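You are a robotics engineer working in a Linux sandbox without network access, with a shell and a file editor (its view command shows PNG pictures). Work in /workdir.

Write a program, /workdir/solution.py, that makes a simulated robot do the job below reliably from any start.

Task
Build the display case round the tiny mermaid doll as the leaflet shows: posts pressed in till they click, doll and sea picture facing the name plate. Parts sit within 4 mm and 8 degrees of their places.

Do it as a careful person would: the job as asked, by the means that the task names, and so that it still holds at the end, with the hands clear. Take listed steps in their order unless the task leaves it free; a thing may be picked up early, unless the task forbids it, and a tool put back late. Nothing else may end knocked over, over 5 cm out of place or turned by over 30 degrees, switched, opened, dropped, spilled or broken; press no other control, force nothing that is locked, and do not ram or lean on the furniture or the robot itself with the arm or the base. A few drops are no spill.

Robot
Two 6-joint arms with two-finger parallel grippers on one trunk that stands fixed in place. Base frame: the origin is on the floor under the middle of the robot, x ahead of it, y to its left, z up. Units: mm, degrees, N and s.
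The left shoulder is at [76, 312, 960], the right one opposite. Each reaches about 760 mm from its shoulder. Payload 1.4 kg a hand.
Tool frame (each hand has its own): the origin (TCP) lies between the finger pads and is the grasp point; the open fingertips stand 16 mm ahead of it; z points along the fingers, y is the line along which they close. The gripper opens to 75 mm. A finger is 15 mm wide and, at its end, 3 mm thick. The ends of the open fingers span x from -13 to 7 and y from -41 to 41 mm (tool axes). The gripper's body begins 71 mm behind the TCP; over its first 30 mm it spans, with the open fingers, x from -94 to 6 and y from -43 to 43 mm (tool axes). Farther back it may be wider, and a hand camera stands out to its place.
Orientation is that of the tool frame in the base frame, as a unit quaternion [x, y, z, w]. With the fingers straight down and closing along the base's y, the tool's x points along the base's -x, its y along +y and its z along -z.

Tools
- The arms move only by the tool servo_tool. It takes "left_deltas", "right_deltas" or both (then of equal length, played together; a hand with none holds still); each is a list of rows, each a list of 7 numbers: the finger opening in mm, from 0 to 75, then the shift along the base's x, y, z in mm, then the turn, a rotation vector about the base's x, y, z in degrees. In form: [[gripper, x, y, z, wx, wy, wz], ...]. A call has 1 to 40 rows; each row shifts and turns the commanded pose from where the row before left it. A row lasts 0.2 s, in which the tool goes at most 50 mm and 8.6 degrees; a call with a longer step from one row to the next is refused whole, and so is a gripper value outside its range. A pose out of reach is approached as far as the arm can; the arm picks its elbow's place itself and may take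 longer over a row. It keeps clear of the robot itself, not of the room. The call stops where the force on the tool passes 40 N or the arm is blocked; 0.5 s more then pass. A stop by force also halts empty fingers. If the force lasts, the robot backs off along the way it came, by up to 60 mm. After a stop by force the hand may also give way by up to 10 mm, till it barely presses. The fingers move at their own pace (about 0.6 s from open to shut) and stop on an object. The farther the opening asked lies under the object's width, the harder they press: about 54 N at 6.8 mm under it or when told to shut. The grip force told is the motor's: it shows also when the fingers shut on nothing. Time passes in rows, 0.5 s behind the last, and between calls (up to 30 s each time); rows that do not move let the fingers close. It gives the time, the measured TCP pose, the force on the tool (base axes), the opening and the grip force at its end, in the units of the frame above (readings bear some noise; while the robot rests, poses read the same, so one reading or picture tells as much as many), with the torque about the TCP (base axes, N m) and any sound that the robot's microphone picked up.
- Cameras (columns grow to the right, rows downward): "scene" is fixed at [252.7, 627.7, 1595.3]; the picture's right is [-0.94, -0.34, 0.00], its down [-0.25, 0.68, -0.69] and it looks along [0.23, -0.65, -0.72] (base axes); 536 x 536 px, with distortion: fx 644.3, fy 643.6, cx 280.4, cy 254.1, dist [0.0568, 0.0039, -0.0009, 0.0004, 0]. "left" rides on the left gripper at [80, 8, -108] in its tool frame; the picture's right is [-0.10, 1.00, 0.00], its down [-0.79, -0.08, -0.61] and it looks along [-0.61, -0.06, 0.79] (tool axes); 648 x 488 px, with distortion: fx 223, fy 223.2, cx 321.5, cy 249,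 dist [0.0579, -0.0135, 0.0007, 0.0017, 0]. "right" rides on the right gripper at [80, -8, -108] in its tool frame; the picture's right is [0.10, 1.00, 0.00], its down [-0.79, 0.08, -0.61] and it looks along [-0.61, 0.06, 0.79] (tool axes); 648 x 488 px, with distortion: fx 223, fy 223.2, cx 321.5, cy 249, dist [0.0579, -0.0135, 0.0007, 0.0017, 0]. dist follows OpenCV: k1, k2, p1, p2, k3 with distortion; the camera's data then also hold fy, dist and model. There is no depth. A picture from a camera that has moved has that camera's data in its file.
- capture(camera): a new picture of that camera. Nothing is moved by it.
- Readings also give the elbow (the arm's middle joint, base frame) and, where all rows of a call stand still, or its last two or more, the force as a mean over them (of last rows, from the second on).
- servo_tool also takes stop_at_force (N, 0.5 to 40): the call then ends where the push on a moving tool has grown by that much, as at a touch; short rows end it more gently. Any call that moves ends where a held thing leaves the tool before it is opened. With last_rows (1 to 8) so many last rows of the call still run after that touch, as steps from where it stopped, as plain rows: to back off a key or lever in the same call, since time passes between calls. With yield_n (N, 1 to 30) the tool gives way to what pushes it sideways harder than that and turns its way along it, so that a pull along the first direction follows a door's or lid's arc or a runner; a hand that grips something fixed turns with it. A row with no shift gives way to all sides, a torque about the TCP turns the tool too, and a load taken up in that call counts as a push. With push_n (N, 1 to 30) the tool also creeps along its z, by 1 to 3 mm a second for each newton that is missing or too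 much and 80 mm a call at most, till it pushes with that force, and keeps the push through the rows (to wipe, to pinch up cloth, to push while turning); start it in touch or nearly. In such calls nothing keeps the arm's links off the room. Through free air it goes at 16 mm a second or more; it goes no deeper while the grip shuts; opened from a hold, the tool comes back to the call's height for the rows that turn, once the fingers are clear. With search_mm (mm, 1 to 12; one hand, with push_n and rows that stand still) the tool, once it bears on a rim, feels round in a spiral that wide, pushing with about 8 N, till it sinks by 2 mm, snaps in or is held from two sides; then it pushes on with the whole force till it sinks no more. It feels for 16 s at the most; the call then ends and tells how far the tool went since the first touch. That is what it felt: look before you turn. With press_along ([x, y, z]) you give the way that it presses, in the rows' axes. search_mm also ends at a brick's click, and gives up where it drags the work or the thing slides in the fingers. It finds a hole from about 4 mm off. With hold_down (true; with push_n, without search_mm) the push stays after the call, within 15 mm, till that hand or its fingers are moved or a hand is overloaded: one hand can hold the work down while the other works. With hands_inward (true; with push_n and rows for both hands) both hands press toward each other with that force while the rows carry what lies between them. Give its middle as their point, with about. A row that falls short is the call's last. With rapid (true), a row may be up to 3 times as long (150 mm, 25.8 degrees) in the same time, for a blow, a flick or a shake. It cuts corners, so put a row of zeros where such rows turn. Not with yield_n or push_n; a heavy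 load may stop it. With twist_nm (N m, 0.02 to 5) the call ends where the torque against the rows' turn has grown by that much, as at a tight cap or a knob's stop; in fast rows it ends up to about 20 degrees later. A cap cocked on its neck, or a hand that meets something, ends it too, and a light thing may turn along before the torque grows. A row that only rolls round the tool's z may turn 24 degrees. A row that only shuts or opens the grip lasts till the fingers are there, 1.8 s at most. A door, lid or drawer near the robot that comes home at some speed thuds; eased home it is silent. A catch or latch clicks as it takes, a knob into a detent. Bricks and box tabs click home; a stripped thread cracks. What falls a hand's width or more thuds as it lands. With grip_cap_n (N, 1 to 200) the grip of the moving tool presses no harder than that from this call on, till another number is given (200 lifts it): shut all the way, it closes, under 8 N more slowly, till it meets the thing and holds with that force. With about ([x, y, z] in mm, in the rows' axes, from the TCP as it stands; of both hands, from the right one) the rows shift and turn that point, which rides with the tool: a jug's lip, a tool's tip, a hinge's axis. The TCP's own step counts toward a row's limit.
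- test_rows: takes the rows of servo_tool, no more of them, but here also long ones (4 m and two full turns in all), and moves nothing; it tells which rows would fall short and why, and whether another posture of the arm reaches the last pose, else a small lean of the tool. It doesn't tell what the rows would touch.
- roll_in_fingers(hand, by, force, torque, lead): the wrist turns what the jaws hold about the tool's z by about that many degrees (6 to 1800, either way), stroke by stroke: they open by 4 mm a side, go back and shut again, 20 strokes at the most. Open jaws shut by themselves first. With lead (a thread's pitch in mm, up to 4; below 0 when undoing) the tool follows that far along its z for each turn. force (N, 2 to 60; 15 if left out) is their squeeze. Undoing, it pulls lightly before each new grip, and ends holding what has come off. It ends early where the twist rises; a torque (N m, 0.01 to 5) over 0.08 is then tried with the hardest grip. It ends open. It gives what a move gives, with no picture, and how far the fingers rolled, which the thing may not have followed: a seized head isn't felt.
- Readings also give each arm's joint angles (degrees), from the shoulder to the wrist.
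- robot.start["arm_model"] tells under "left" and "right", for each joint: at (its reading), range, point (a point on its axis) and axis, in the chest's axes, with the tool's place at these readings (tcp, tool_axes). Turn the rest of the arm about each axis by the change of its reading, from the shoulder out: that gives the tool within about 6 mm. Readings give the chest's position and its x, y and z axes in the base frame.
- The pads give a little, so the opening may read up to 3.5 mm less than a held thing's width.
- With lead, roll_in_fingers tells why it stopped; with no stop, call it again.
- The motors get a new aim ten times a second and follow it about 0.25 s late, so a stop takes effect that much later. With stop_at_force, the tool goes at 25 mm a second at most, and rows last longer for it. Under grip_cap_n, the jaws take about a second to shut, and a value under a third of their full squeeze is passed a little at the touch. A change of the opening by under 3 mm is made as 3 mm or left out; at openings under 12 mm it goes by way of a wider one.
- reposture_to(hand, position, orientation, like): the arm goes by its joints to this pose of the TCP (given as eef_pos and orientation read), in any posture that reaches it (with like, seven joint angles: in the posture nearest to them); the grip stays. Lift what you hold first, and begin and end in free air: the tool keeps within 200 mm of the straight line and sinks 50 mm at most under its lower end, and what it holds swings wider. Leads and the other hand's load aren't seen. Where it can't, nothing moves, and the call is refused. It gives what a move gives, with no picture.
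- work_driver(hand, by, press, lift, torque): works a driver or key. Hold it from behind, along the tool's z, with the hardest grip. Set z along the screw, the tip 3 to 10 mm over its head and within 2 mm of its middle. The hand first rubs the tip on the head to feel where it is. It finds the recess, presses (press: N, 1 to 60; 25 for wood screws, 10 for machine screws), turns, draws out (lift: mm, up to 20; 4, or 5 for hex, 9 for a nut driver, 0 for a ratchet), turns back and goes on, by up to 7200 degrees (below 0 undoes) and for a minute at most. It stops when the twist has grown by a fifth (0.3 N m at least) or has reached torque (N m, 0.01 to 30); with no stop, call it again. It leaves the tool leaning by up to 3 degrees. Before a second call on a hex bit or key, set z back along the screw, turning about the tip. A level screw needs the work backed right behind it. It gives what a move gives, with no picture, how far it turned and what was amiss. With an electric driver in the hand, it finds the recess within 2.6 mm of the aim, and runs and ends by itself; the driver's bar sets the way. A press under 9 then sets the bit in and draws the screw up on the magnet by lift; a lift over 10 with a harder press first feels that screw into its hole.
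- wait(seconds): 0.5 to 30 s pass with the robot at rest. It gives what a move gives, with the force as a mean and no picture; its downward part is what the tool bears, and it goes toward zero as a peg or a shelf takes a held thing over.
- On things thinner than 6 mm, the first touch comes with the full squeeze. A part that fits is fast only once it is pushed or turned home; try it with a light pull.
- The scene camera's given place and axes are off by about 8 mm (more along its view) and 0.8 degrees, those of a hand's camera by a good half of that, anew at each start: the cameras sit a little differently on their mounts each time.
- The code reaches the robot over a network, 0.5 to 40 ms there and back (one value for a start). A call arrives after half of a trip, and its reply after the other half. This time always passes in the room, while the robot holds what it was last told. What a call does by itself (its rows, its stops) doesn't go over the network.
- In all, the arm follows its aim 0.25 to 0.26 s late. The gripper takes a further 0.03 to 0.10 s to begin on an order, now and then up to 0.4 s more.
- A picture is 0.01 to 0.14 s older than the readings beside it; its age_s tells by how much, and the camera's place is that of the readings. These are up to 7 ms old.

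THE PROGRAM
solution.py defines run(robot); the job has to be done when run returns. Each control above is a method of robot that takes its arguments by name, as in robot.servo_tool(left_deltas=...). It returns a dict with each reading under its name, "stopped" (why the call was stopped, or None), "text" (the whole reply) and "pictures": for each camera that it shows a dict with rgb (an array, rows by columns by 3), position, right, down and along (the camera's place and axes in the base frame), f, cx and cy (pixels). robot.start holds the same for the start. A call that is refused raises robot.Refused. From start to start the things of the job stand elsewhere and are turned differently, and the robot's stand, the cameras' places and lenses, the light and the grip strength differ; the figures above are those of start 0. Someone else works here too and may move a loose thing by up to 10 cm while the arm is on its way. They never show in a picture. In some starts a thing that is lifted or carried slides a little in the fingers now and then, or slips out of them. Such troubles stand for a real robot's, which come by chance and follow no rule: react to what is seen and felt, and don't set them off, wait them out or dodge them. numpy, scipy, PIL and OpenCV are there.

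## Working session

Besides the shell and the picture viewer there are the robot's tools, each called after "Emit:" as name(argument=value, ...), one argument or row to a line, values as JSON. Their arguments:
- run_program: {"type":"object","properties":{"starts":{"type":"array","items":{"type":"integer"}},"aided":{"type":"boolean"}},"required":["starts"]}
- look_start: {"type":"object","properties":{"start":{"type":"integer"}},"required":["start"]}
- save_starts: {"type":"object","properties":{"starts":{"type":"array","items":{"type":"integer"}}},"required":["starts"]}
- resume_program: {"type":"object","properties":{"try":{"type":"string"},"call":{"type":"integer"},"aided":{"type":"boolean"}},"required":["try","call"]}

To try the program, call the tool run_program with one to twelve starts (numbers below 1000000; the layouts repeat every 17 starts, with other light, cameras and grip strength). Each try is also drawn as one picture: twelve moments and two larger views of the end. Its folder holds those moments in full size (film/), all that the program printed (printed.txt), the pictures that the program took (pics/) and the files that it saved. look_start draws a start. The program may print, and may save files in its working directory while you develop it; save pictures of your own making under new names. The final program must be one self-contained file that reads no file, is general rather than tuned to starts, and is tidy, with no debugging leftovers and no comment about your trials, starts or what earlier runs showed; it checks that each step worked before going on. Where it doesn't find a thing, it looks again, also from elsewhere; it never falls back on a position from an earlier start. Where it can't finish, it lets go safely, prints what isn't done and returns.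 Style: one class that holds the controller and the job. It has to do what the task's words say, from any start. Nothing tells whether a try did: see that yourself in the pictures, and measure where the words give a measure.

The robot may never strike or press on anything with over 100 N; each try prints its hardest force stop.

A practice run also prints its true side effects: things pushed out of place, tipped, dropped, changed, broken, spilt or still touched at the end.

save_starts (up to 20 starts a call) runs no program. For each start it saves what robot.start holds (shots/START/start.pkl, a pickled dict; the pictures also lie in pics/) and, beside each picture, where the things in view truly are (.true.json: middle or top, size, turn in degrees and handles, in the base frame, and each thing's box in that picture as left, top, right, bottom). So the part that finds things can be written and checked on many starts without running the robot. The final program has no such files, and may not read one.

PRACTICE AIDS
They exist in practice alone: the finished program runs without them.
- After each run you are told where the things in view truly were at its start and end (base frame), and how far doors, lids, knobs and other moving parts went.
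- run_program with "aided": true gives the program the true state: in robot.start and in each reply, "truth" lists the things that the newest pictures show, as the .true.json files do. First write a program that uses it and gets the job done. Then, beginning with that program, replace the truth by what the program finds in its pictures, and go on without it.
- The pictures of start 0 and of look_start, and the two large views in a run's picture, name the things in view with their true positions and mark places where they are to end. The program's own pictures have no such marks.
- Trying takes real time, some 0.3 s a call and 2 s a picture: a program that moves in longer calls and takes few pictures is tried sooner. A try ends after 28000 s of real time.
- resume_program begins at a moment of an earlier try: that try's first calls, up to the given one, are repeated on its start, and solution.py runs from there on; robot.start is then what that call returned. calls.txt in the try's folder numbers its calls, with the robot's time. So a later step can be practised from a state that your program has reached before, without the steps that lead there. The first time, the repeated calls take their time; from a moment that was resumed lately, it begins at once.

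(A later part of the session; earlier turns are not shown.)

View /workdir/v/a.png

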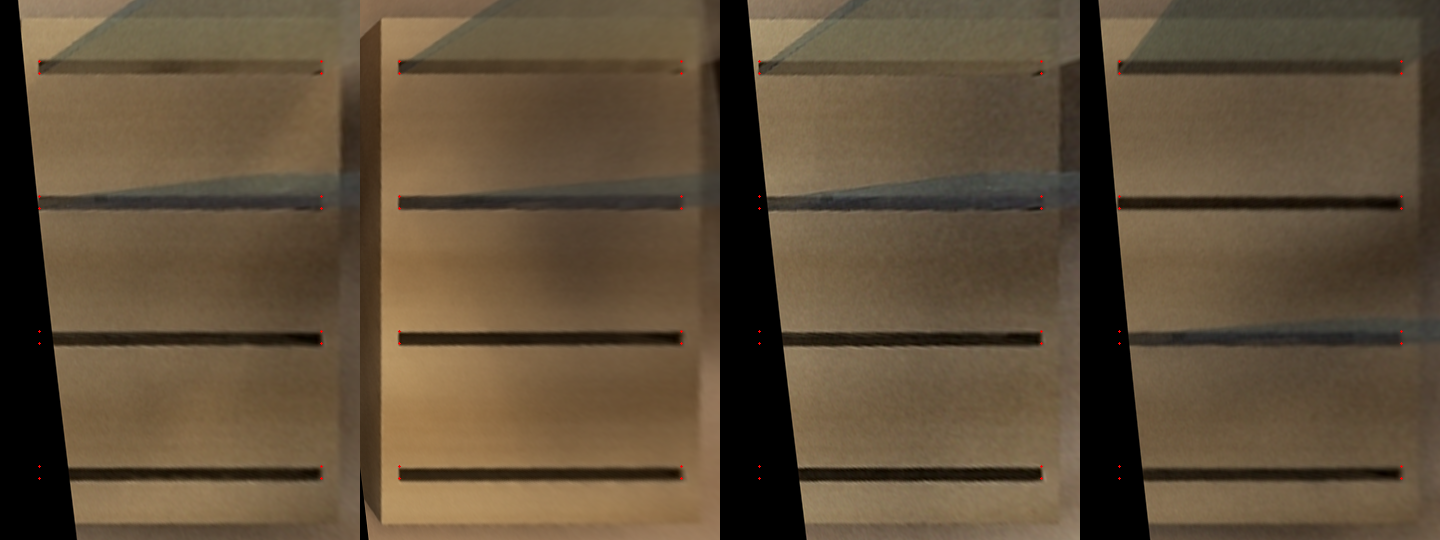

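```bash
cd /workdir && wc -l src/*.py && cat src/a_head.py
```

```text
   681 src/a_head.py
   279 src/b_track.py
   120 src/c_move.py
   164 src/d_plan.py
   107 src/dev_base.py
    34 src/dev_e1.py
     6 src/dev_e2.py
    13 src/dev_e3.py
    27 src/dev_e4.py
    30 src/dev_t.py
   240 src/e_find.py
   326 src/f_job.py
  2027 total
"""Builds the display case round the mermaid doll, in the leaflet's order.

The hand cameras track the edges of the known parts. One Kalman filter holds where the parts are
(on the table, in their holders or in a hand) and how each arm and camera differs from its readings.
Lengths are in mm, angles in degrees and poses are 4 x 4 matrices.
"""
import re
from contextlib import suppress
from itertools import product
from types import SimpleNamespace as Record

import cv2
import numpy as np
from scipy.linalg import block_diag
from scipy.ndimage import gaussian_filter1d
from scipy.spatial.distance import cdist
from scipy.spatial.transform import Rotation

UP = np.array([0.0, 0.0, 1.0])
TABLE = 730.0
LEVEL = np.array([1, 1, 0, 0, 0, 1])  # the parts of a shift and turn that stay in the table's plane

# The arm's six moving joints: limits, half the width of their friction band, and the band's middle.
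JOINT_LOW = np.array([-148.0, -88, 14, -88, 2, -118])
JOINT_HIGH = np.array([173.0, 118, 175, 88, 178, 118])
FRICTION = np.array([0.3, 1.3, 0.85, 0.85, 0.72, 0.55])
DROOP = np.array([0.0, 0.1, 0.1, 0.1, 0.0, 0.0])
BACKLASH = np.array([0.15, 0.04, 0.0, 0.0, 0.0, 0.04])
STIFFNESS = np.array([1.4, 1.4, 1.4, 0.175, 0.175, 0.175])  # N m for a degree
LEVER = np.array([8.0, 6.0, 5.0, 4.0, 4.0, 2.5])  # about how far the hand goes for a degree
UPPER_ARM, FOREARM, WRIST, HAND = 264.0, np.array([-60.0, 0, 245]), 73.95, np.array([44.0, 0, 166.35])

# Boxes round the robot's own trunk: the beam, the shoulders on it and the mast.
TRUNK = np.array([[(-110, -400, 0), (160, 400, 860)], [(-110, -400, 860), (120, 400, 990)], [(-75, -35, 990), (0, 35, 1700)]])

# Layout of an arm's errors in the filter, with their usual sizes.
OFFSET, MOUNT, SAG, RISE, PLAY = slice(0, 6), slice(6, 12), slice(12, 15), 15, slice(16, 22)
PLAY_SPREAD = np.array([0.1, 0.06, 0.08, 0.08, 0.11, 0.06])
ARM_SPREAD = np.diag(np.r_[0.4, 0.55, 0.55, 2.8, 1.6, 2.8, 4, 4, 5, [0.4] * 3, 0.04, 0.15, 0.3, 4, PLAY_SPREAD])
ARM_SPREAD[[0, 1, 2], [4, 3, 3]] = 0.65, 1.0, -0.85  # the offsets go together, so that they turn the tool more than they shift it
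USUAL_SAG = np.array([0.04, 0.3, 0.85])

# A finger's outline as its hand's camera sees it (tool axes; y is counted from the pad).
FINGER = np.array([[6.9, 21.2, -45.4], [6.6, 7.5, -12.0], [6.4, 2.7, 15.65],
                   [5.2, 0.4, 16.4], [-6.3, -0.3, 13.7], [-47.2, 2.1, -31.9]])

# The kit. A thing's origin is in the middle of its underside and its front looks along its -y.
PLINTH_TOP, HOLE_PITCH, RECESS_DEPTH = 22.0, 50.0, 6.0
POST_LENGTH, TENON, LID_RIM = 126.0, 11.0, 6.0
PANE_WIDTH, PANE_HEIGHT = 91.0, 113.0
CASE_TOP = PLINTH_TOP + POST_LENGTH - TENON

# The doll above its foot, as ellipsoids: colour, middle, radii and rotation vector.
DOLL = [
    ("skin", 0, 0.6, 84.2, 9.5, 9.9, 12.9, 0, 0, 0),
    ("hair", 0, 3.4, 86.6, 11.4, 10.6, 11.3, 0, 0, 0),
    ("hair", 0, 7.1, 72.6, 11.1, 5.6, 15.8, 0, 0, 0),
    ("pink", 0, 0.1, 58.7, 8.3, 8.5, 15.9, 0, 0, 0),
    ("skin", 11.8, -1, 62, 2.8, 2.8, 7.9, -13, -26, 3),
    ("skin", 9.4, -7, 53.8, 8.3, 2.8, 2.8, 1, -19, 41),
    ("teal", 0, -0.2, 45.5, 10.5, 10.3, 12.5, 0, 0, 0),
    ("teal", 0, -1.7, 38.5, 10.3, 10.2, 17.9, 2, 0, 0),
    ("purple", 6.9, -2, 18.4, 8.1, 4.9, 3.9, -83, 21, 19),
]

# Colours as log brightness, red over blue and green over both, each less the table's: usual values and spreads.
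COLOURS = {
    "walnut": ((-1.1, 0.2, -0.05), (0.45, 0.28, 0.07)),
    "bright": ((0.0, -0.1, 0.0), (0.5, 0.8, 0.3)),
    "beech": ((-0.25, -0.02, 0.05), (0.2, 0.2, 0.03)),
    "gold": ((-0.7, 0.55, 0.19), (0.55, 0.28, 0.09)),
    "velvet": ((-1.0, -0.95, -0.17), (0.35, 0.25, 0.09)),
    "blue": ((-0.6, -1.0, 0.04), (0.4, 0.42, 0.13)),
    "not blue": ((0.0, 0.0, 0.0), (2.0, 0.45, 0.3)),
    "sea": ((-0.55, -1.2, 0.1), (0.4, 0.35, 0.08)),
    "plain": ((-0.7, -0.66, -0.09), (0.45, 0.2, 0.06)),
    "teal": ((-0.65, -1.0, 0.21), (0.45, 0.42, 0.14)),
    "pink": ((-0.4, -0.02, -0.2), (0.45, 0.16, 0.07)),
    "hair": ((0.0, -0.39, -0.09), (0.5, 0.12, 0.05)),
    "skin": ((-0.2, -0.02, -0.045), (0.45, 0.14, 0.04)),
    "purple": ((-0.65, -0.4, -0.38), (0.45, 0.28, 0.17)),
}


# ---------------------------------------------------------------- geometry

def frame(turn=np.eye(3), place=(0, 0, 0)):
    pose = np.eye(4)
    pose[:3, :3], pose[:3, 3] = turn, place
    return pose


def shift(x=0.0, y=0.0, z=0.0):
    return frame(place=(x, y, z))


def spin(x=0.0, y=0.0, z=0.0):
    return frame(cv2.Rodrigues(np.radians([x, y, z]))[0])


def hinge(axis, angles):
    """Turns about one axis, for an array of angles."""
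    poses = np.zeros(np.shape(angles) + (4, 4))
    i, j = (axis + 1) % 3, (axis + 2) % 3
    poses[..., axis, axis] = poses[..., 3, 3] = 1
    poses[..., i, i] = poses[..., j, j] = np.cos(np.radians(angles))
    poses[..., j, i] = np.sin(np.radians(angles))
    poses[..., i, j] = -poses[..., j, i]
    return poses


def twist(step):
    """The pose that is shifted by step[:3] and turned by the rotation vector step[3:]."""
    return frame(cv2.Rodrigues(np.radians(step[3:6]))[0], step[:3])


def untwist(pose):
    return np.r_[pose[:3, 3], Rotation.from_matrix(pose[:3, :3]).as_rotvec(degrees=True)]


def inv(pose):
    return frame(pose[:3, :3].T, -pose[:3, :3].T @ pose[:3, 3])


def adjoint(pose):
    """Maps a small twist of a frame in its own axes to the same motion in the axes that its pose is given in."""
    turn = pose[:3, :3]
    return np.block([[turn, np.radians(np.cross(pose[:3, 3], turn.T).T)], [0 * turn, turn]])


def carry(pose, points):
    return np.asarray(points, float) @ pose[:3, :3].T + pose[:3, 3]


def carry_by_each(poses, points):
    return points @ poses[:, :3, :3].transpose(0, 2, 1) + poses[:, None, :3, 3]


def gap(start, end):
    """Shift and turn from one pose to another, in the axes that both are given in."""
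    return untwist(frame(end[:3, :3] @ start[:3, :3].T, end[:3, 3] - start[:3, 3]))


def stepped(pose, step):
    """The pose after a shift and a turn about its own origin, in the axes that it is given in."""
    return frame(twist(step)[:3, :3] @ pose[:3, :3], pose[:3, 3] + step[:3])


def close(pose, other):
    """Whether two poses are within a centimetre and a few degrees of each other."""
    return norm(gap(pose, other) * (1, 1, 1, 2, 2, 2)) < 12


def raised(poses, heights):
    poses = poses.copy()
    poses[..., 2, 3] += heights
    return poses


def heading(pose):
    return np.degrees(np.arctan2(pose[..., 1, 0], pose[..., 0, 0]))


def wrap(angle, period=360):
    return (angle + period / 2) % period - period / 2


def norm(vectors):
    return np.linalg.norm(vectors, axis=-1)


def grid(*axes):
    return np.stack(np.meshgrid(*axes, indexing="ij"), -1).reshape(-1, len(axes))


def span(reach, step):
    return np.arange(-int(reach / step), int(reach / step) + 1) * float(step)


def hand_pose(place, azimuth, lean):
    """Fingers leaning from straight down toward the azimuth, closing level, the camera trailing."""
    return shift(*place) @ spin(z=azimuth) @ spin(y=180 - lean)


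# ---------------------------------------------------------------- kinematics (side: left -1, right 1)

def chain(side, joints):
    """The tool's pose and the places of shoulder, elbow and the two wrist joints (for one posture or many)."""
    angles = np.transpose(joints)
    pose = shift(60, -300 * side, 960) @ hinge(2, side * angles[0]) @ shift(20)
    places = [pose[..., :3, 3]]
    for angle, link in zip(angles[1:4], ((0, 0, UPPER_ARM), FOREARM, (0, 0, WRIST))):
        pose = pose @ hinge(1, angle) @ shift(*link)
        places.append(pose[..., :3, 3])
    return pose @ hinge(0, side * (angles[4] - 90)) @ hinge(2, side * angles[5]) @ shift(*HAND), np.array(places)


def solve(side, pose):
    """Joint angles for a tool pose (or many); beyond reach the elbow's angle goes on falling below its limit."""
    x, y, z = np.moveaxis((pose @ np.r_[-HAND, 1])[..., :3] - [60, -300 * side, 960], -1, 0)
    azimuth = np.degrees(np.arctan2(y, x))
    local = hinge(2, -azimuth) @ pose
    pitch = np.arctan2(local[..., 0, 2], local[..., 2, 2])
    pitch = pitch + 2 * np.pi * (pitch < -np.pi / 2)
    yaw = np.degrees(np.arcsin(np.clip(-local[..., 1, 2], -1, 1)))
    roll = heading(hinge(0, -yaw) @ hinge(1, -np.degrees(pitch)) @ local)
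    out, rise = np.hypot(x, y) - 20 - WRIST * np.sin(pitch), z - WRIST * np.cos(pitch)
    forearm = norm(FOREARM)
    cosine = (out ** 2 + rise ** 2 - UPPER_ARM ** 2 - forearm ** 2) / (2 * UPPER_ARM * forearm)
    bend = np.arccos(np.clip(cosine, -1, 1)) - np.sqrt(2 * np.maximum(cosine - 1, 0))
    shoulder = np.arctan2(out, rise) - np.arctan2(forearm * np.sin(bend), UPPER_ARM + forearm * np.cos(bend))
    elbow = bend + np.arctan2(-FOREARM[0], FOREARM[2])
< truncated lines 261-462 >
...ints, normals=(0, 0, 0)):
    """Points that show a colour, if they have a normal only toward that side."""
    points = np.asarray(points, float).reshape(-1, 3)
    return Record(colour=colour, points=points, normals=np.broadcast_to(normals, points.shape).astype(float))


def border(half_x, half_y, height):
    return np.vstack([np.linspace(a, b, 4, endpoint=False) for _, _, a, b in sides(half_x, half_y)]) + height * UP


def doll_probes():
    lumps, ways = SHAPES["doll"].lumps, Rotation.random(40, random_state=1).apply(UP)
    groups = [probes("teal", (0, -1, 38))]
    for colour in ("teal", "pink", "hair", "skin", "purple"):
        own = lumps.colours == colour
        points = (lumps.middles[own, None] + 0.9 * ways @ lumps.axes[own].transpose(0, 2, 1)).reshape(-1, 3)
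        normals = (ways @ np.linalg.inv(lumps.axes[own])).reshape(-1, 3)
        depths = norm(np.einsum("kij,nkj->nki", np.linalg.inv(lumps.axes), points[:, None] - lumps.middles))
        bare = (depths.min(1) > 0.89) & (depths[:, ~own].min(1) > 1) & ((colour != "skin") | (points[:, 2] < 86))
        groups.append(probes(colour, points[bare], (normals / norm(normals)[:, None])[bare]))
    return groups


# What tells each kind by its colours; the first point is the one that a search starts from.
PROBES = {
    "plinth": [probes("velvet", grid((0, -9, 9), (0, -9, 9), (17,))), probes("walnut", np.r_[border(61, 61, 22), border(30, 30, 22)]),
               probes("bright", border(81, 81, 10))],
    "lid": [probes("gold", grid((0, -4, 4), (0,), (32,))), probes("walnut", np.r_[border(59, 59, 14), border(35, 35, 14)]),
            probes("bright", border(77, 77, 7))],
    "block": [probes("bright", border(38, 47, 9))],
    "rack": [probes("beech", np.r_[[(0, 0, 20)], border(47, 78, 20)])],
    "post": [probes("walnut", np.r_[[(0, 0, 68)], grid((-7, 7), (-7, 7), (18, 68, 121))])],
    "pane": [],
    "backdrop": [probes("blue", grid((0, -20, 20, -39, 39), (0,), (95, 80, 107))),
                 probes("not blue", np.r_[grid((-54, 54), (0,), (65, 85, 105)), grid((-30, 0, 30), (0,), (125,))])],
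    "doll": doll_probes(),
}

# What tells the front of a thing that otherwise looks the same after these turns.
FRONTS = {
    "plinth": ((0, 90, 180, 270), [probes("gold", grid(span(24, 6), (-68.5,), (9, 13)), (0, -1, 0))]),
    "backdrop": ((0, 180), [probes(colour, grid(span(30, 15), (1.5 * way,), (85, 100)), (0, way, 0))
                            for colour, way in (("sea", -1), ("plain", 1))]),
}


# Where the hands look from, one after the other, till all is found: side, place, azimuth and lean.
OUTLOOKS = [(1, (330, -170, 1040), 10, 18), (-1, (330, 380, 1040), -25, 18), (1, (330, 40, 1040), 15, 18),
            (-1, (330, 190, 1040), -10, 18), (1, (330, -330, 1060), 25, 22), (-1, (300, 520, 1060), -20, 22),
            (1, (430, -120, 1060), 0, 30), (-1, (430, 280, 1060), 0, 30), (1, (260, -100, 1000), 10, 35),
            (-1, (240, 300, 1000), 10, 35), (1, (460, -300, 1020), 75, 30), (-1, (440, 500, 1020), -75, 30)]


def handling(top, depths, azimuths, best_lean, offsets=(0,), **facts):
    """Grips on a part, with their depths under its top and how much each is liked, and further facts about handling it."""
    depth, azimuth, lean, x = grid(depths, azimuths, np.arange(-50, 81, 5), offsets).T
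    grips = hinge(2, azimuth) @ hinge(1, 180 - lean)
    grips[:, 0, 3], grips[:, 2, 3] = x, top - depth
    likings = -abs(lean - best_lean) / 8 - abs(abs(x) - offsets[0]) / 8 - abs(depth - depths[0]) / 12
    return Record(grips=grips, depths=depth, likings=likings, **facts)


# opening: of the fingers beside it; widths: read while it is held; entry: the height over its place at which it first
# touches; turns: those that leave it looking the same; play: the usual shifts and turns from its place as it sits;
# slack: the shift, rise, tilt and turn up to which it counts as seated. The rack is held by its first pane.
HANDLING = {
    "post": handling(POST_LENGTH, (18,), (0, 90, 180, 270), 25, opening=34, widths=(14, 21), weight=0.3, entry=TENON,
                     turns=(0, 90, 180, 270), play=(0.25, 0.25, 0.2, 0.4, 0.4, 1.2), slack=(3, 3, 4, 6)),
    "pane": handling(PANE_HEIGHT, (15, 8, 22, 30, 38, 45), (0, 180), 30, (0, 8, -8, 16, -16, 22, -22), opening=20, widths=(0.7, 5), weight=0.3,
                     entry=CASE_TOP - PLINTH_TOP, turns=(0, 180), play=(0.5, 0.25, 0.1, 0.5, 0.1, 0.2), slack=(3.2, 3, 3, 4)),
    "doll": handling(97, (12,), np.arange(0, 360, 15), 20, opening=44, widths=(9, 32), weight=0.3, entry=RECESS_DEPTH,
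                     turns=(0,), play=(0.5, 0.5, 0.3, 0.3, 0.3, 3), slack=(2.5, 2.5, 4, 5)),
    "lid": handling(39, (8,), np.arange(0, 360, 15), 25, opening=44, widths=(12, 28), weight=1.6, entry=LID_RIM,
                    turns=(0, 90, 180, 270), play=(1.5, 1.5, 0.3, 0.2, 0.2, 1), slack=(3.2, 1.8, 1.5, 4)),
    "rack": handling(PANE_HEIGHT, (68, 56, 44), (0, 180), 30, (32, -32, 0), opening=20, widths=(0.7, 5), entry=20, turns=(0,)),
}
HANDLING["backdrop"] = Record(**{**vars(HANDLING["pane"]), "turns": (0,)})

# The leaflet's steps: the kind of part, and its place on the plinth.
STEPS = [
    ("left back post", "post", shift(-HOLE_PITCH, HOLE_PITCH, PLINTH_TOP - TENON)),
    ("right back post", "post", shift(HOLE_PITCH, HOLE_PITCH, PLINTH_TOP - TENON)),
    ("sea backdrop", "backdrop", shift(0, HOLE_PITCH, PLINTH_TOP)),
    ("doll", "doll", shift(0, 0, PLINTH_TOP - RECESS_DEPTH)),
    ("left front post", "post", shift(-HOLE_PITCH, -HOLE_PITCH, PLINTH_TOP - TENON)),
    ("right front post", "post", shift(HOLE_PITCH, -HOLE_PITCH, PLINTH_TOP - TENON)),
    ("left pane", "pane", shift(-HOLE_PITCH, 0, PLINTH_TOP) @ spin(z=90)),
    ("right pane", "pane", shift(HOLE_PITCH, 0, PLINTH_TOP) @ spin(z=90)),
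    ("front pane", "pane", shift(0, -HOLE_PITCH, PLINTH_TOP)),
    ("lid", "lid", shift(0, 0, CASE_TOP - LID_RIM)),
]


# ---------------------------------------------------------------- pictures

def picture(data):
    """A camera's picture with its lens, its reported pose and a copy in which dark and light edges weigh alike."""
    u, _, v = np.linalg.svd(np.array([data["right"], data["down"], data["along"]]).T)
    rgb = np.asarray(data["rgb"])
    return Record(rgb=rgb, told=frame(u @ v, data["position"]), size=np.array(rgb.shape[1::-1]),
                  focal=np.array([data["f"], data.get("fy", data["f"])]), middle=np.array([data["cx"], data["cy"]]),
                  dist=np.array(data.get("dist", np.zeros(5)), float), masked=np.zeros(rgb.shape[:2], np.uint8), maps={},
                  claimed=np.zeros(rgb.shape[:2], np.uint8),
                  soft=cv2.GaussianBlur(16 * np.sqrt(rgb.astype(np.float32) + 4), (0, 0), 0.5))


def project(pic, points):
    """Pixels of points that are given in the camera's axes."""
    depth = np.maximum(points[..., 2], 1e-3)
    x, y = np.clip(points[..., 0] / depth, -1.9, 1.9), np.clip(points[..., 1] / depth, -1.5, 1.5)
    k1, k2, p1, p2, k3 = pic.dist
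    r = x * x + y * y
    gain = 1 + r * (k1 + r * (k2 + r * k3))
    return np.stack([x * gain + 2 * p1 * x * y + p2 * (r + 2 * x * x),
                     y * gain + p1 * (r + 2 * y * y) + 2 * p2 * x * y], -1) * pic.focal + pic.middle


def in_view(pic, points):
    """Which points (camera axes) fall in the picture and not on the robot's own hand."""
    pixels = project(pic, points)
    inside = (points[..., 2] > 20) & (pixels > 3).all(-1) & (pixels < pic.size - 4).all(-1)
    cell = np.clip(pixels.round().astype(int), 0, pic.size - 1)
    return inside & (pic.masked[cell[..., 1], cell[..., 0]] == 0)


def blot(mask, pic, points):
    """Marks in a mask what the hull of points (camera axes) covers."""
    if (points[:, 2] > 5).any():
        cv2.fillConvexPoly(mask, cv2.convexHull(project(pic, points).round().astype(np.int32)), 1)


def sample(image, pixels):
    """The image's values between its pixels."""
    flat = pixels.reshape(-1, 2).astype(np.float32)
    grid = np.resize(flat, (len(flat) // 1000 + 1, 1000, 2))
    values = cv2.remap(image, grid[..., 0], grid[..., 1], cv2.INTER_CUBIC, borderMode=cv2.BORDER_REPLICATE)
    return values.reshape(-1, *image.shape[2:])[:len(flat)].reshape(pixels.shape[:-1] + image.shape[2:])


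def behind(eye, points, boxes, pad):
    """Which points lie behind one of the boxes as seen from the eye (all in the boxes' axes)."""
    rays = points - eye
    rays[np.abs(rays) < 1e-9] = 1e-9
    hidden = np.zeros(len(points), bool)
    for low, high in boxes:
        a, b = (low - pad - eye) / rays, (high + pad - eye) / rays
        enter, leave = np.minimum(a, b).max(1), np.maximum(a, b).min(1)
        hidden |= (enter < leave) & (enter < 1) & (leave > 0)
    return hidden


def edge_peaks(pic, pose, edges, reach, tinted=False):
    """Looks across edge points, so many pixels either way and in half pixels.

    Gives how they move across with a twist of the thing, and the places and strengths of the picture's edges.
    """
    pixels = project(pic, carry(pose, edges[:, :3]))
    along = project(pic, carry(pose, edges[:, :3] + edges[:, 3:6])) - pixels
    along /= norm(along)[:, None] + 1e-9
    across = along[:, ::-1] * [1, -1]
    dark = ((project(pic, carry(pose, edges[:, :3] + edges[:, 12:15])) - pixels) * across).sum(1).round(3)
    slope = ((project(pic, carry_by_each(pose @ NUDGES, edges[:, :3])) - pixels) * across).sum(2).T / 0.01
    steps = span(reach + 1, 0.5)
    line = pixels[:, None] + steps[:, None] * across[:, None]
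    profile = sum(sample(pic.soft, line + k * along[:, None]) for k in (-1, 0, 1)) / 3
    rise = profile[:, 2:] - profile[:, :-2]
    strength = norm(rise)
    if tinted:  # the pane draws the colour behind it toward a pale teal
        teal = profile[..., 1] - profile[..., 0]
        toward = (teal[:, 2:] - teal[:, :-2]) * np.sign(dark[:, None] * (22 - teal[:, 1:-1]))
        strength = np.clip(3.5 * toward, 0, 1.3 * strength)
    a, b, c = strength[:, :-2], strength[:, 1:-1], strength[:, 2:]
    peak = (b >= a) & (b > c) & (tinted | (rise.sum(2)[:, 1:-1] * dark[:, None] <= 0))
    return slope, steps[2:-2] + peak * 0.25 * (a - c) / np.minimum(a - 2 * b + c, -1e-6), peak * b


def trust(strengths):
    return np.clip((strengths - 3) / 8, 0, 1)


def best_alignment(ways, places, strengths, random):
    """The mix of ways (columns, of unit spread) that brings most points onto edges, sought from many starts."""
    rows, middle = np.arange(len(ways)), places.shape[1] // 2

    def read(table, mixes):
        return table[rows, np.clip((2 * mixes @ ways.T + middle + 0.5).astype(int), 0, 2 * middle)]

    def ranked(mixes, density):
        merit = read(np.minimum(density, 1), mixes).sum(1) - 2 * (mixes ** 2).sum(1)
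        return mixes[np.argsort(-merit)]

    mixes = random.normal(size=(1200, ways.shape[1])) * random.uniform(0.4, 1.6, (1200, 1))
    for blur, count in ((2, 40), (1.2, 24), (0.7, 12)):
        density, moment = (5 * blur * gaussian_filter1d(trust(strengths) * each, 2 * blur, mode="constant") for each in (1, places))
        mixes = np.r_[ranked(mixes, density - 0.4 * gaussian_filter1d(density, 10))[:count], 0 * mixes[:1]]
        for _ in range(3):
            weighted = ways.T * read(density / (density + 0.3), mixes)[:, None] / (2 * blur) ** 2
            pull = weighted @ read(moment / (density + 1e-6), mixes)[..., None]
            mixes = np.linalg.solve(weighted @ ways + np.eye(ways.shape[1]), pull)[..., 0]
    return ranked(mixes, density)[0]


def edge_score(pic, poses, edges):
    """For each of several poses (thing in camera axes), the mean contrast (0 to 1) across the edges that face the camera."""
    points = carry_by_each(poses, edges[:, :3])
    pixels = project(pic, points)
    along = project(pic, carry_by_each(poses, edges[:, :3] + edges[:, 3:6])) - pixels
    across = along[..., ::-1] * [1, -1] / (norm(along)[..., None] + 1e-9)
    contrast = norm(sample(pic.soft, pixels + 1.2 * across) - sample(pic.soft, pixels - 1.2 * across))
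    facing = np.maximum(turned_to(poses, points, edges[:, 6:9]), turned_to(poses, points, edges[:, 9:12])) >= 0
    return (np.minimum(contrast / 25, 1) * in_view(pic, points) * facing).sum(1) / (facing.sum(1) + 1)


def turned_to(poses, points, normals):
    """The cosine between normals (in the thing's axes) and the way from their points (in its axes) to the camera."""
    return -(normals @ poses[:, :3, :3].transpose(0, 2, 1) * points).sum(-1) / norm(points)


def likeness(pic, colour, points):
    """How much the picture looks like a colour (0 to 1) at points in the camera's axes."""
    if not pic.maps:
        logs = np.log(pic.rgb.astype(np.float32) + 6)
        tones = logs @ np.array([[1 / 3, 1, -0.5], [1 / 3, 0, 1], [1 / 3, -1, -0.5]], np.float32)
        bare = tones[pic.masked == 0]
        table = np.r_[bare[(bare[:, 1] > 0.33) & (bare[:, 0] > np.median(bare[:, 0]))], [(4.87, 0.46, 0.01)] * 3000]
        pic.maps["tones"] = cv2.GaussianBlur(tones, (0, 0), 0.6) - np.median(table, 0)
    if colour not in pic.maps:
        usual, spread = COLOURS[colour]
        pic.maps[colour] = 1 / (1 + (((pic.maps["tones"] - usual) / spread) ** 2).sum(2) ** 2 / 4)
    cell = np.clip(project(pic, points).round().astype(int), 0, pic.size - 1)
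    spoken_for = pic.claimed[cell[..., 1], cell[..., 0]] * (colour == "walnut")
    return pic.maps[colour][cell[..., 1], cell[..., 0]] * (1 - 0.65 * spoken_for)


def colour_score(pic, poses, groups):
    """For each of several poses (thing in camera axes), how well all groups of probes show their colours (0 to 1)."""
    score = np.ones(len(poses))
    for group in groups:
        points = carry_by_each(poses, group.points)
        weight = np.where(group.normals.any(1), np.clip(turned_to(poses, points, group.normals) - 0.2, 0, 1), 1)
        values = np.where(in_view(pic, points), likeness(pic, group.colour, points), 0.25)
        score *= ((weight * values).sum(1) + 0.15) / (weight.sum(1) + 0.3)
    return score ** (1 / len(groups))


def twists(steps):
    poses = np.tile(np.eye(4), (len(steps), 1, 1))
    poses[:, :3, :3], poses[:, :3, 3] = Rotation.from_rotvec(steps[:, 3:], degrees=True).as_matrix(), steps[:, :3]
    return poses


NUDGES = twists(0.01 * np.eye(6))


def hunt(score, poses, about, spread, random, rounds=(1, 0.7, 0.4, 0.2)):
    """Poses, the best scoring first. Round by round, the best are varied along and about a frame in the thing."""
    for shrink in rounds:
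        best = poses[np.argsort(-score(poses))[:40]]
        steps = random.normal(size=(len(best) * 20, 6)) * spread * shrink
        poses = np.r_[best, np.repeat(best, 20, 0) @ about @ twists(steps) @ inv(about)]
    return poses[np.argsort(-score(poses))]


def edges_in(pose, edges):
    """A thing's edges in the axes that its pose is given in."""
    return np.c_[carry(pose, edges[:, :3]), (edges[:, 3:].reshape(-1, 3) @ pose[:3, :3].T).reshape(-1, 12)]
```

```bash
cd /workdir && cat src/b_track.py
```

```text
class CaseBuilder:
    """The controller and the job."""

    def __init__(self, robot):
        self.robot = robot
        self.reading = robot.start
        self.cov = np.zeros((0, 0))
        self.clicked = False
        self.rack_home = np.eye(4)
        self.next_outlook = 0
        self.random = np.random.default_rng(1)
        self.arms = [self.new_arm("left", -1), self.new_arm("right", 1)]
        self.kit = {name: self.new_thing(name, name) for name in KIT}
        for name, kind, holder, pose in HELD:
            self.kit[name] = self.put(self.new_thing(name, kind), self.kit[holder], pose, HANDLING[kind].play)
        self.plinth = self.kit["plinth"]

    # ------------------------------------------------------------ what is known

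    def new_slot(self, spread):
        """Makes room in the filter for quantities whose errors are the given matrix times errors of unit size."""
        self.cov = block_diag(self.cov, spread @ spread.T)
        return np.arange(len(self.cov) - len(spread), len(self.cov))

    def new_arm(self, name, side):
        arm = Record(name=name, side=side, slot=self.new_slot(ARM_SPREAD), errors=np.zeros(len(ARM_SPREAD)),
                     trail=np.zeros(6), opening=75.0, held=None, is_arm=True, missing=False, adrift=False)
        arm.errors[SAG] = USUAL_SAG
        self.read_arm(arm)
        arm.aim, arm.aside = arm.told, hand_pose((260, -520 * side, 1030), -45 * side, 20)
        arm.mount = inv(arm.told) @ picture(self.reading["pictures"][name]).told
        return arm

    def read_arm(self, arm):
        arm.joints = np.delete(self.reading[arm.name + "_joint angles"], 2)
        arm.loads = bending(arm.side, arm.joints)
        arm.told = frame(Rotation.from_quat(self.reading[arm.name + "_orientation"]).as_matrix(),
                         self.reading[arm.name + "_eef_pos"])
        arm.width = self.reading[arm.name + "_opening"]
        arm.force = np.array(self.reading[arm.name + "_force"])

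    def other(self, arm):
        return self.arms[arm is self.arms[0]]

    def new_thing(self, name, kind):
        return Record(name=name, kind=kind, shape=SHAPES[kind], slot=self.new_slot(np.zeros((6, 6))), parent=None, pose=np.eye(4),
                      is_arm=False, missing=True, built=False, misses=0, tally=np.zeros((2, 2)), front_known=kind not in FRONTS)

    def put(self, thing, parent, pose, spread, about=np.eye(4), like=None):
        """Notes that a thing is at a pose in its parent (None: the room). It may share the error of a thing in that parent."""
        mapping = np.eye(len(self.cov))
        mapping[thing.slot] = adjoint(inv(self.where(parent) @ pose)) @ (self.ways(like or parent) - self.ways(parent))
        thing.parent, thing.pose, thing.missing = parent, pose, False
        self.cov = mapping @ self.cov @ mapping.T
        self.loosen(thing, spread, about)
        return thing

    def root(self, thing):
        """What stands on the table, or the arm, that carries a thing."""
        return thing if thing.is_arm or thing.parent is None else self.root(thing.parent)

    def contents(self, holder):
        return [thing for thing in self.kit.values() if thing.parent is holder]

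    def known(self):
        return [thing for thing in self.kit.values() if not self.root(thing).missing]

    def doubt(self, item, spread, about=np.eye(4)):
        """The covariance of a thing's moving by so much along and round the axes of a frame in it, or of an arm's joints."""
        cov, ways = np.zeros_like(self.cov), adjoint(about)
        cov[np.ix_(item.slot[:6], item.slot[:6])] = ways @ np.diag(np.square(spread) + 1e-6) @ ways.T
        return cov

    def loosen(self, thing, spread, about=np.eye(4)):
        self.cov = self.cov + self.doubt(thing, spread, about)

    def mishap(self, thing):
        """The covariance of what may happen to a thing unnoticed: a push, a slide in the fingers or a tilt in its slot."""
        if thing.parent is None:
            return self.doubt(thing, (5, 5, 0, 0, 0, 10 if thing.shape.lumps else 4))
        if thing.parent.is_arm:
            return self.doubt(thing, (3, 0.5, 4, 3, 6, 4) if thing.kind in KIT else (4, 0.2, 4, 0.3, 6, 0.5), inv(thing.pose))
        if thing.parent.kind == "rack":
            return self.doubt(thing, (0, 0, 0, 2.5, 0, 0), shift(z=7))
        return self.doubt(thing, (1.5, 1.5, 3, 2.5, 2, 3)) * (thing.parent is self.plinth and not thing.built)

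    def posture(self, arm, errors=None):
        """The arm's true joint angles."""
        errors = arm.errors if errors is None else errors
        return arm.joints + arm.trail + errors[OFFSET] + arm.loads @ errors[SAG] + errors[PLAY]

    def where(self, item, change=None):
        """The true pose of a thing or of an arm's tool, optionally after a change of the filter's state."""
        if item is None:
            return np.eye(4)
        if item.is_arm:
            errors = item.errors if change is None else item.errors + change[item.slot]
            return shift(z=errors[RISE]) @ chain(item.side, self.posture(item, errors))[0]
        pose = self.where(item.parent, change) @ item.pose
        return pose if change is None else pose @ twist(change[item.slot])

    def lens(self, arm, change=None):
        """The camera's true pose in the tool frame."""
        return arm.mount @ twist((arm.errors if change is None else arm.errors + change[arm.slot])[MOUNT])

    def camera(self, arm, change=None):
        return self.where(arm, change) @ self.lens(arm, change)

    def ways(self, item):
        """How a thing, or an arm's tool, moves in the room with each quantity of the filter."""
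        if item is None:
            return np.zeros((6, len(self.cov)))
        if item.is_arm:
            ways, joints = self.ways(None), adjoint(shift(*self.where(item)[:3, 3])) @ jacobian(item.side, self.posture(item))
            ways[:, item.slot] = np.c_[joints, np.zeros((6, 6)), joints @ item.loads, np.eye(6)[2], joints]
            return ways
        ways = self.ways(item.parent)
        ways[:, item.slot] = adjoint(self.where(item))
        return ways

    def camera_ways(self, arm):
        ways = self.ways(arm)
        ways[:, arm.slot[MOUNT]] = adjoint(self.camera(arm))
        return ways

    def accept(self, change, cov):
        self.cov = (cov + cov.T) / 2
        for arm in self.arms:
            arm.errors = arm.errors + change[arm.slot]
        for thing in self.kit.values():
            thing.pose = thing.pose @ twist(change[thing.slot])

    # ------------------------------------------------------------ tracking

    def snap(self, arm):
        """A picture from a hand's camera, with that hand masked."""
        pic = picture(self.robot.capture(camera=arm.name)["pictures"][arm.name])
        pic.arm, pic.joints, pic.loads = arm, arm.joints, arm.loads
        arm.view = Record(**{**vars(pic), "rgb": None, "soft": None, "maps": None})
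        self.mask_hand(pic)
        return pic

    def mask_hand(self, pic):
        back = inv(self.lens(pic.arm))
        body = [(x, y, z) for x in (-94, 12) for y in (-62, 0, 62) for z in (-66, -110)]
        finger = np.r_[FINGER, [[7, 30, -70], [-90, 30, -70], [-90, 0, -70], [7, 0, -70]]]
        pic.masked[:] = 0
        for points in [body] + [(finger + [0, pic.arm.width / 2, 0]) * [1, way, 1] for way in (-1, 1)]:
            blot(pic.masked, pic, carry(back, points))
        pic.masked[int(project(pic, carry(back, (12, 0, -90)))[1]):] = 1
        pic.masked[:] = cv2.dilate(pic.masked, np.ones((7, 7), np.uint8))

    def hand_boxes(self, arm):
        """Boxes in the tool frame that enclose fingers, body, wrist and camera."""
        boxes = [((-96, -48, -105), (10, 48, -68)), ((-90, -40, -290), (0, 40, -100)), ((0, -22, -135), (98, 22, -92))]
        for back, thick, low, high in ((-15, 6, 2, 17), (-33, 10, -16, 2), (-58, 19, -40, -16), (-88, 30, -70, -40)):
            near, far = arm.width / 2, arm.width / 2 + thick
            boxes += [((back, near, low), (8, far, high)), ((back, -far, low), (8, -near, high))]
        return [(np.array(low, float), np.array(high, float)) for low, high in boxes]

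    def unhidden(self, pic, camera, points, poses, own=None, through_panes=True):
        """Which points of the room the camera has in view."""
        seen = in_view(pic, carry(inv(camera), points))
        screens = [(poses[t.name], t.shape.boxes, -0.4 if t is own else 0.2 if own and (t is own.parent or t.parent is own) else 1.0)
                   for t in self.known() if not ((t.shape.clear and through_panes) or (t is own and t.shape.lumps))]
        screens.append((poses["other hand"], self.hand_boxes(self.other(pic.arm)), 2.0))
        for pose, boxes, pad in screens + [(np.eye(4), TRUNK[:1], 3.0)]:
            back = inv(pose)
            seen[seen] = ~behind(carry(back, camera[:3, 3]), carry(back, points[seen]), boxes, pad)
        return seen

    def poses(self, pic):
        return {**{thing.name: self.where(thing) for thing in self.known()}, "other hand": self.where(self.other(pic.arm))}

    def targets(self, pic, things):
        """For each of the things that shows in the picture: its edges in view and how its pose there follows the state."""
        camera, camera_ways, poses, targets = self.camera(pic.arm), self.camera_ways(pic.arm), self.poses(pic), []
        for thing in things:
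            edges, back = thing.shape.edges, inv(poses[thing.name])
            eye = carry(back, camera[:3, 3])
            sight = eye - edges[:, :3]
            cosines = np.array([(sight * edges[:, k:k + 3]).sum(1) for k in (6, 9)]) / norm(sight)
            facing = cosines.prod(0) < 0 if thing.shape.clear else cosines.max(0) > 0.03
            edges = edges[facing & (norm(sight) < 650)]
            if thing.shape.lumps:
                edges = outline(thing.shape.lumps, eye, edges)
            edges = edges[self.unhidden(pic, camera, carry(poses[thing.name], edges[:, :3]), poses, thing)]
            if len(edges) >= 12:
                targets.append(Record(thing=thing, edges=edges, tinted=thing.shape.clear, ways=adjoint(back) @ (self.ways(thing) - camera_ways),
                                      pose_of=lambda change, thing=thing: inv(self.camera(pic.arm, change)) @ self.where(thing, change)))
        return targets

    def scout(self, pic, targets, cov):
        """A first change of state that brings the targets' edges onto the picture's, from as far as the covariance allows."""
        unchanged = np.zeros(len(cov))
        values, vectors = np.linalg.eigh(cov)
        root = vectors * np.sqrt(np.maximum(values, 0))
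        every = 1 + sum(len(target.edges) for target in targets) // 500
        look = lambda reach: [edge_peaks(pic, target.pose_of(unchanged), target.edges[::every], reach, target.tinted) for target in targets]
        ways = np.vstack([slope @ target.ways for target, (slope, _, _) in zip(targets, look(0))]) @ root
        spread = np.percentile(norm(ways), 90)
        if spread < 0.6:
            return unchanged
        values, vectors = np.linalg.eigh(ways.T @ ways / len(ways))
        vectors = vectors[:, values > 0.01]
        _, places, strengths = map(np.vstack, zip(*look(min(3 * spread + 3, 30))))
        return root @ vectors @ best_alignment(ways @ vectors, places, strengths, self.random)

    def fit(self, pic, targets, prior, start=None):
        """Fits the state to the targets' edges. Gives its change, its covariance and the share of edge points in place."""
        change = self.scout(pic, targets, prior) if start is None else start
        owners = np.repeat(range(len(targets)), [len(target.edges) for target in targets])
        for reach in (2.5, 1.5):
            found = [edge_peaks(pic, target.pose_of(change), target.edges, reach, target.tinted) for target in targets]
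            slopes, places, strengths = map(np.vstack, zip(*found))
            slopes = np.vstack([slopes[owners == k] @ target.ways for k, target in enumerate(targets)])
            best = np.arange(len(slopes)), (np.sqrt(strengths) * np.exp(-0.5 * (places / (0.8 * reach)) ** 2)).argmax(1)
            miss, weight = places[best] + slopes @ change, trust(strengths[best])
            for scale in np.array([1, 0.6, 0.4, 0.4]) * reach:
                weighted = slopes.T * (weight / (1 + ((miss - slopes @ change) / scale) ** 2) ** 2)
                cov = np.linalg.solve(np.eye(len(prior)) + prior @ (weighted @ slopes), prior)
                change = cov @ (weighted @ miss)
        matched = (np.abs(miss - slopes @ change) < 0.8) * np.minimum(2 * weight, 1)
        return Record(change=change, cov=cov, prior=prior, share=matched.mean(),
                      shares=np.bincount(owners, matched) / np.bincount(owners))

    def fit_or_doubt(self, pic, targets, doubt):
        """Fits the state; where that goes badly, and clearly better with a further doubt, it gives the latter fit."""
        plain = self.fit(pic, targets, self.cov)
        if plain.share > 0.78 or not doubt.any():
            return plain
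        loose = self.fit(pic, targets, self.cov + doubt)
        needed = plain.share + 0.05 + 10 / sum(len(target.edges) for target in targets)
        return loose if loose.share > max(needed, 0.55) else plain

    def calibrate_camera(self, pic):
        """Finds where the camera sits from the outline of its own fingers."""
        arm, edges = pic.arm, finger_shape(pic.arm.width).edges
        pic.masked[:] = 0
        steps = grid(span(13, 1), span(13, 1), span(16, 2))
        arm.errors[MOUNT][:3] = steps[edge_score(pic, twists(np.c_[-steps, 0 * steps]) @ inv(arm.mount), edges[::2]).argmax()]
        fingers = Record(edges=edges, tinted=False, pose_of=lambda change: inv(self.lens(arm, change)),
                         ways=adjoint(inv(self.where(arm))) @ (self.ways(arm) - self.camera_ways(arm)))
        fit = self.fit(pic, [fingers], self.cov, np.zeros(len(self.cov)))
        if fit.share > 0.6:
            self.accept(fit.change, fit.cov)

    def track(self, pic, things=None):
        """Updates the state from a picture: from all that matches well together, then from each other thing by itself.

        Tallies in each thing the edge points that showed to this camera and those that matched.
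        """
        things, side = things or self.known(), int(pic.arm.side > 0)
        for thing in things:
            thing.tally[side] = 0
        targets = self.targets(pic, things)
        if not targets:
            return
        doubts = [self.mishap(root) / 4 for root in self.known() if root.parent is None and root.name in [self.root(t.thing).name for t in targets]]
        fit = self.fit_or_doubt(pic, targets, self.doubt(pic.arm, [0.35] * 6) + sum(doubts))
        good = [target for target, share in zip(targets, fit.shares) if share > 0.7]
        rest = [target.thing for target, share in zip(targets, fit.shares) if share <= 0.7]
        for target, share in zip(targets, fit.shares):
            target.thing.tally[side] = len(target.edges) * np.array([1, share])
        if good:
            fit = self.fit(pic, good, fit.prior, fit.change) if rest else fit
            self.accept(fit.change, fit.cov)
        for thing in rest:
            for target in self.targets(pic, [thing]):
                fit = self.fit_or_doubt(pic, [target], self.mishap(thing))
                thing.tally[side] = len(target.edges) * np.array([1, fit.share])
                if fit.share > 0.55:
                    self.accept(fit.change, fit.cov)

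    def match(self, thing, unseen=0.0, arm=None):
        """What share of the edges of a thing and its contents lay in place in an arm's last picture, or in the better of both."""
        tally = sum(member.tally for member in [thing] + self.contents(thing))
        tally = tally[[int(arm.side > 0)]] if arm else tally
        return max((matched / shown for shown, matched in tally if shown >= max(25, tally.max() / 4)), default=unseen)
```

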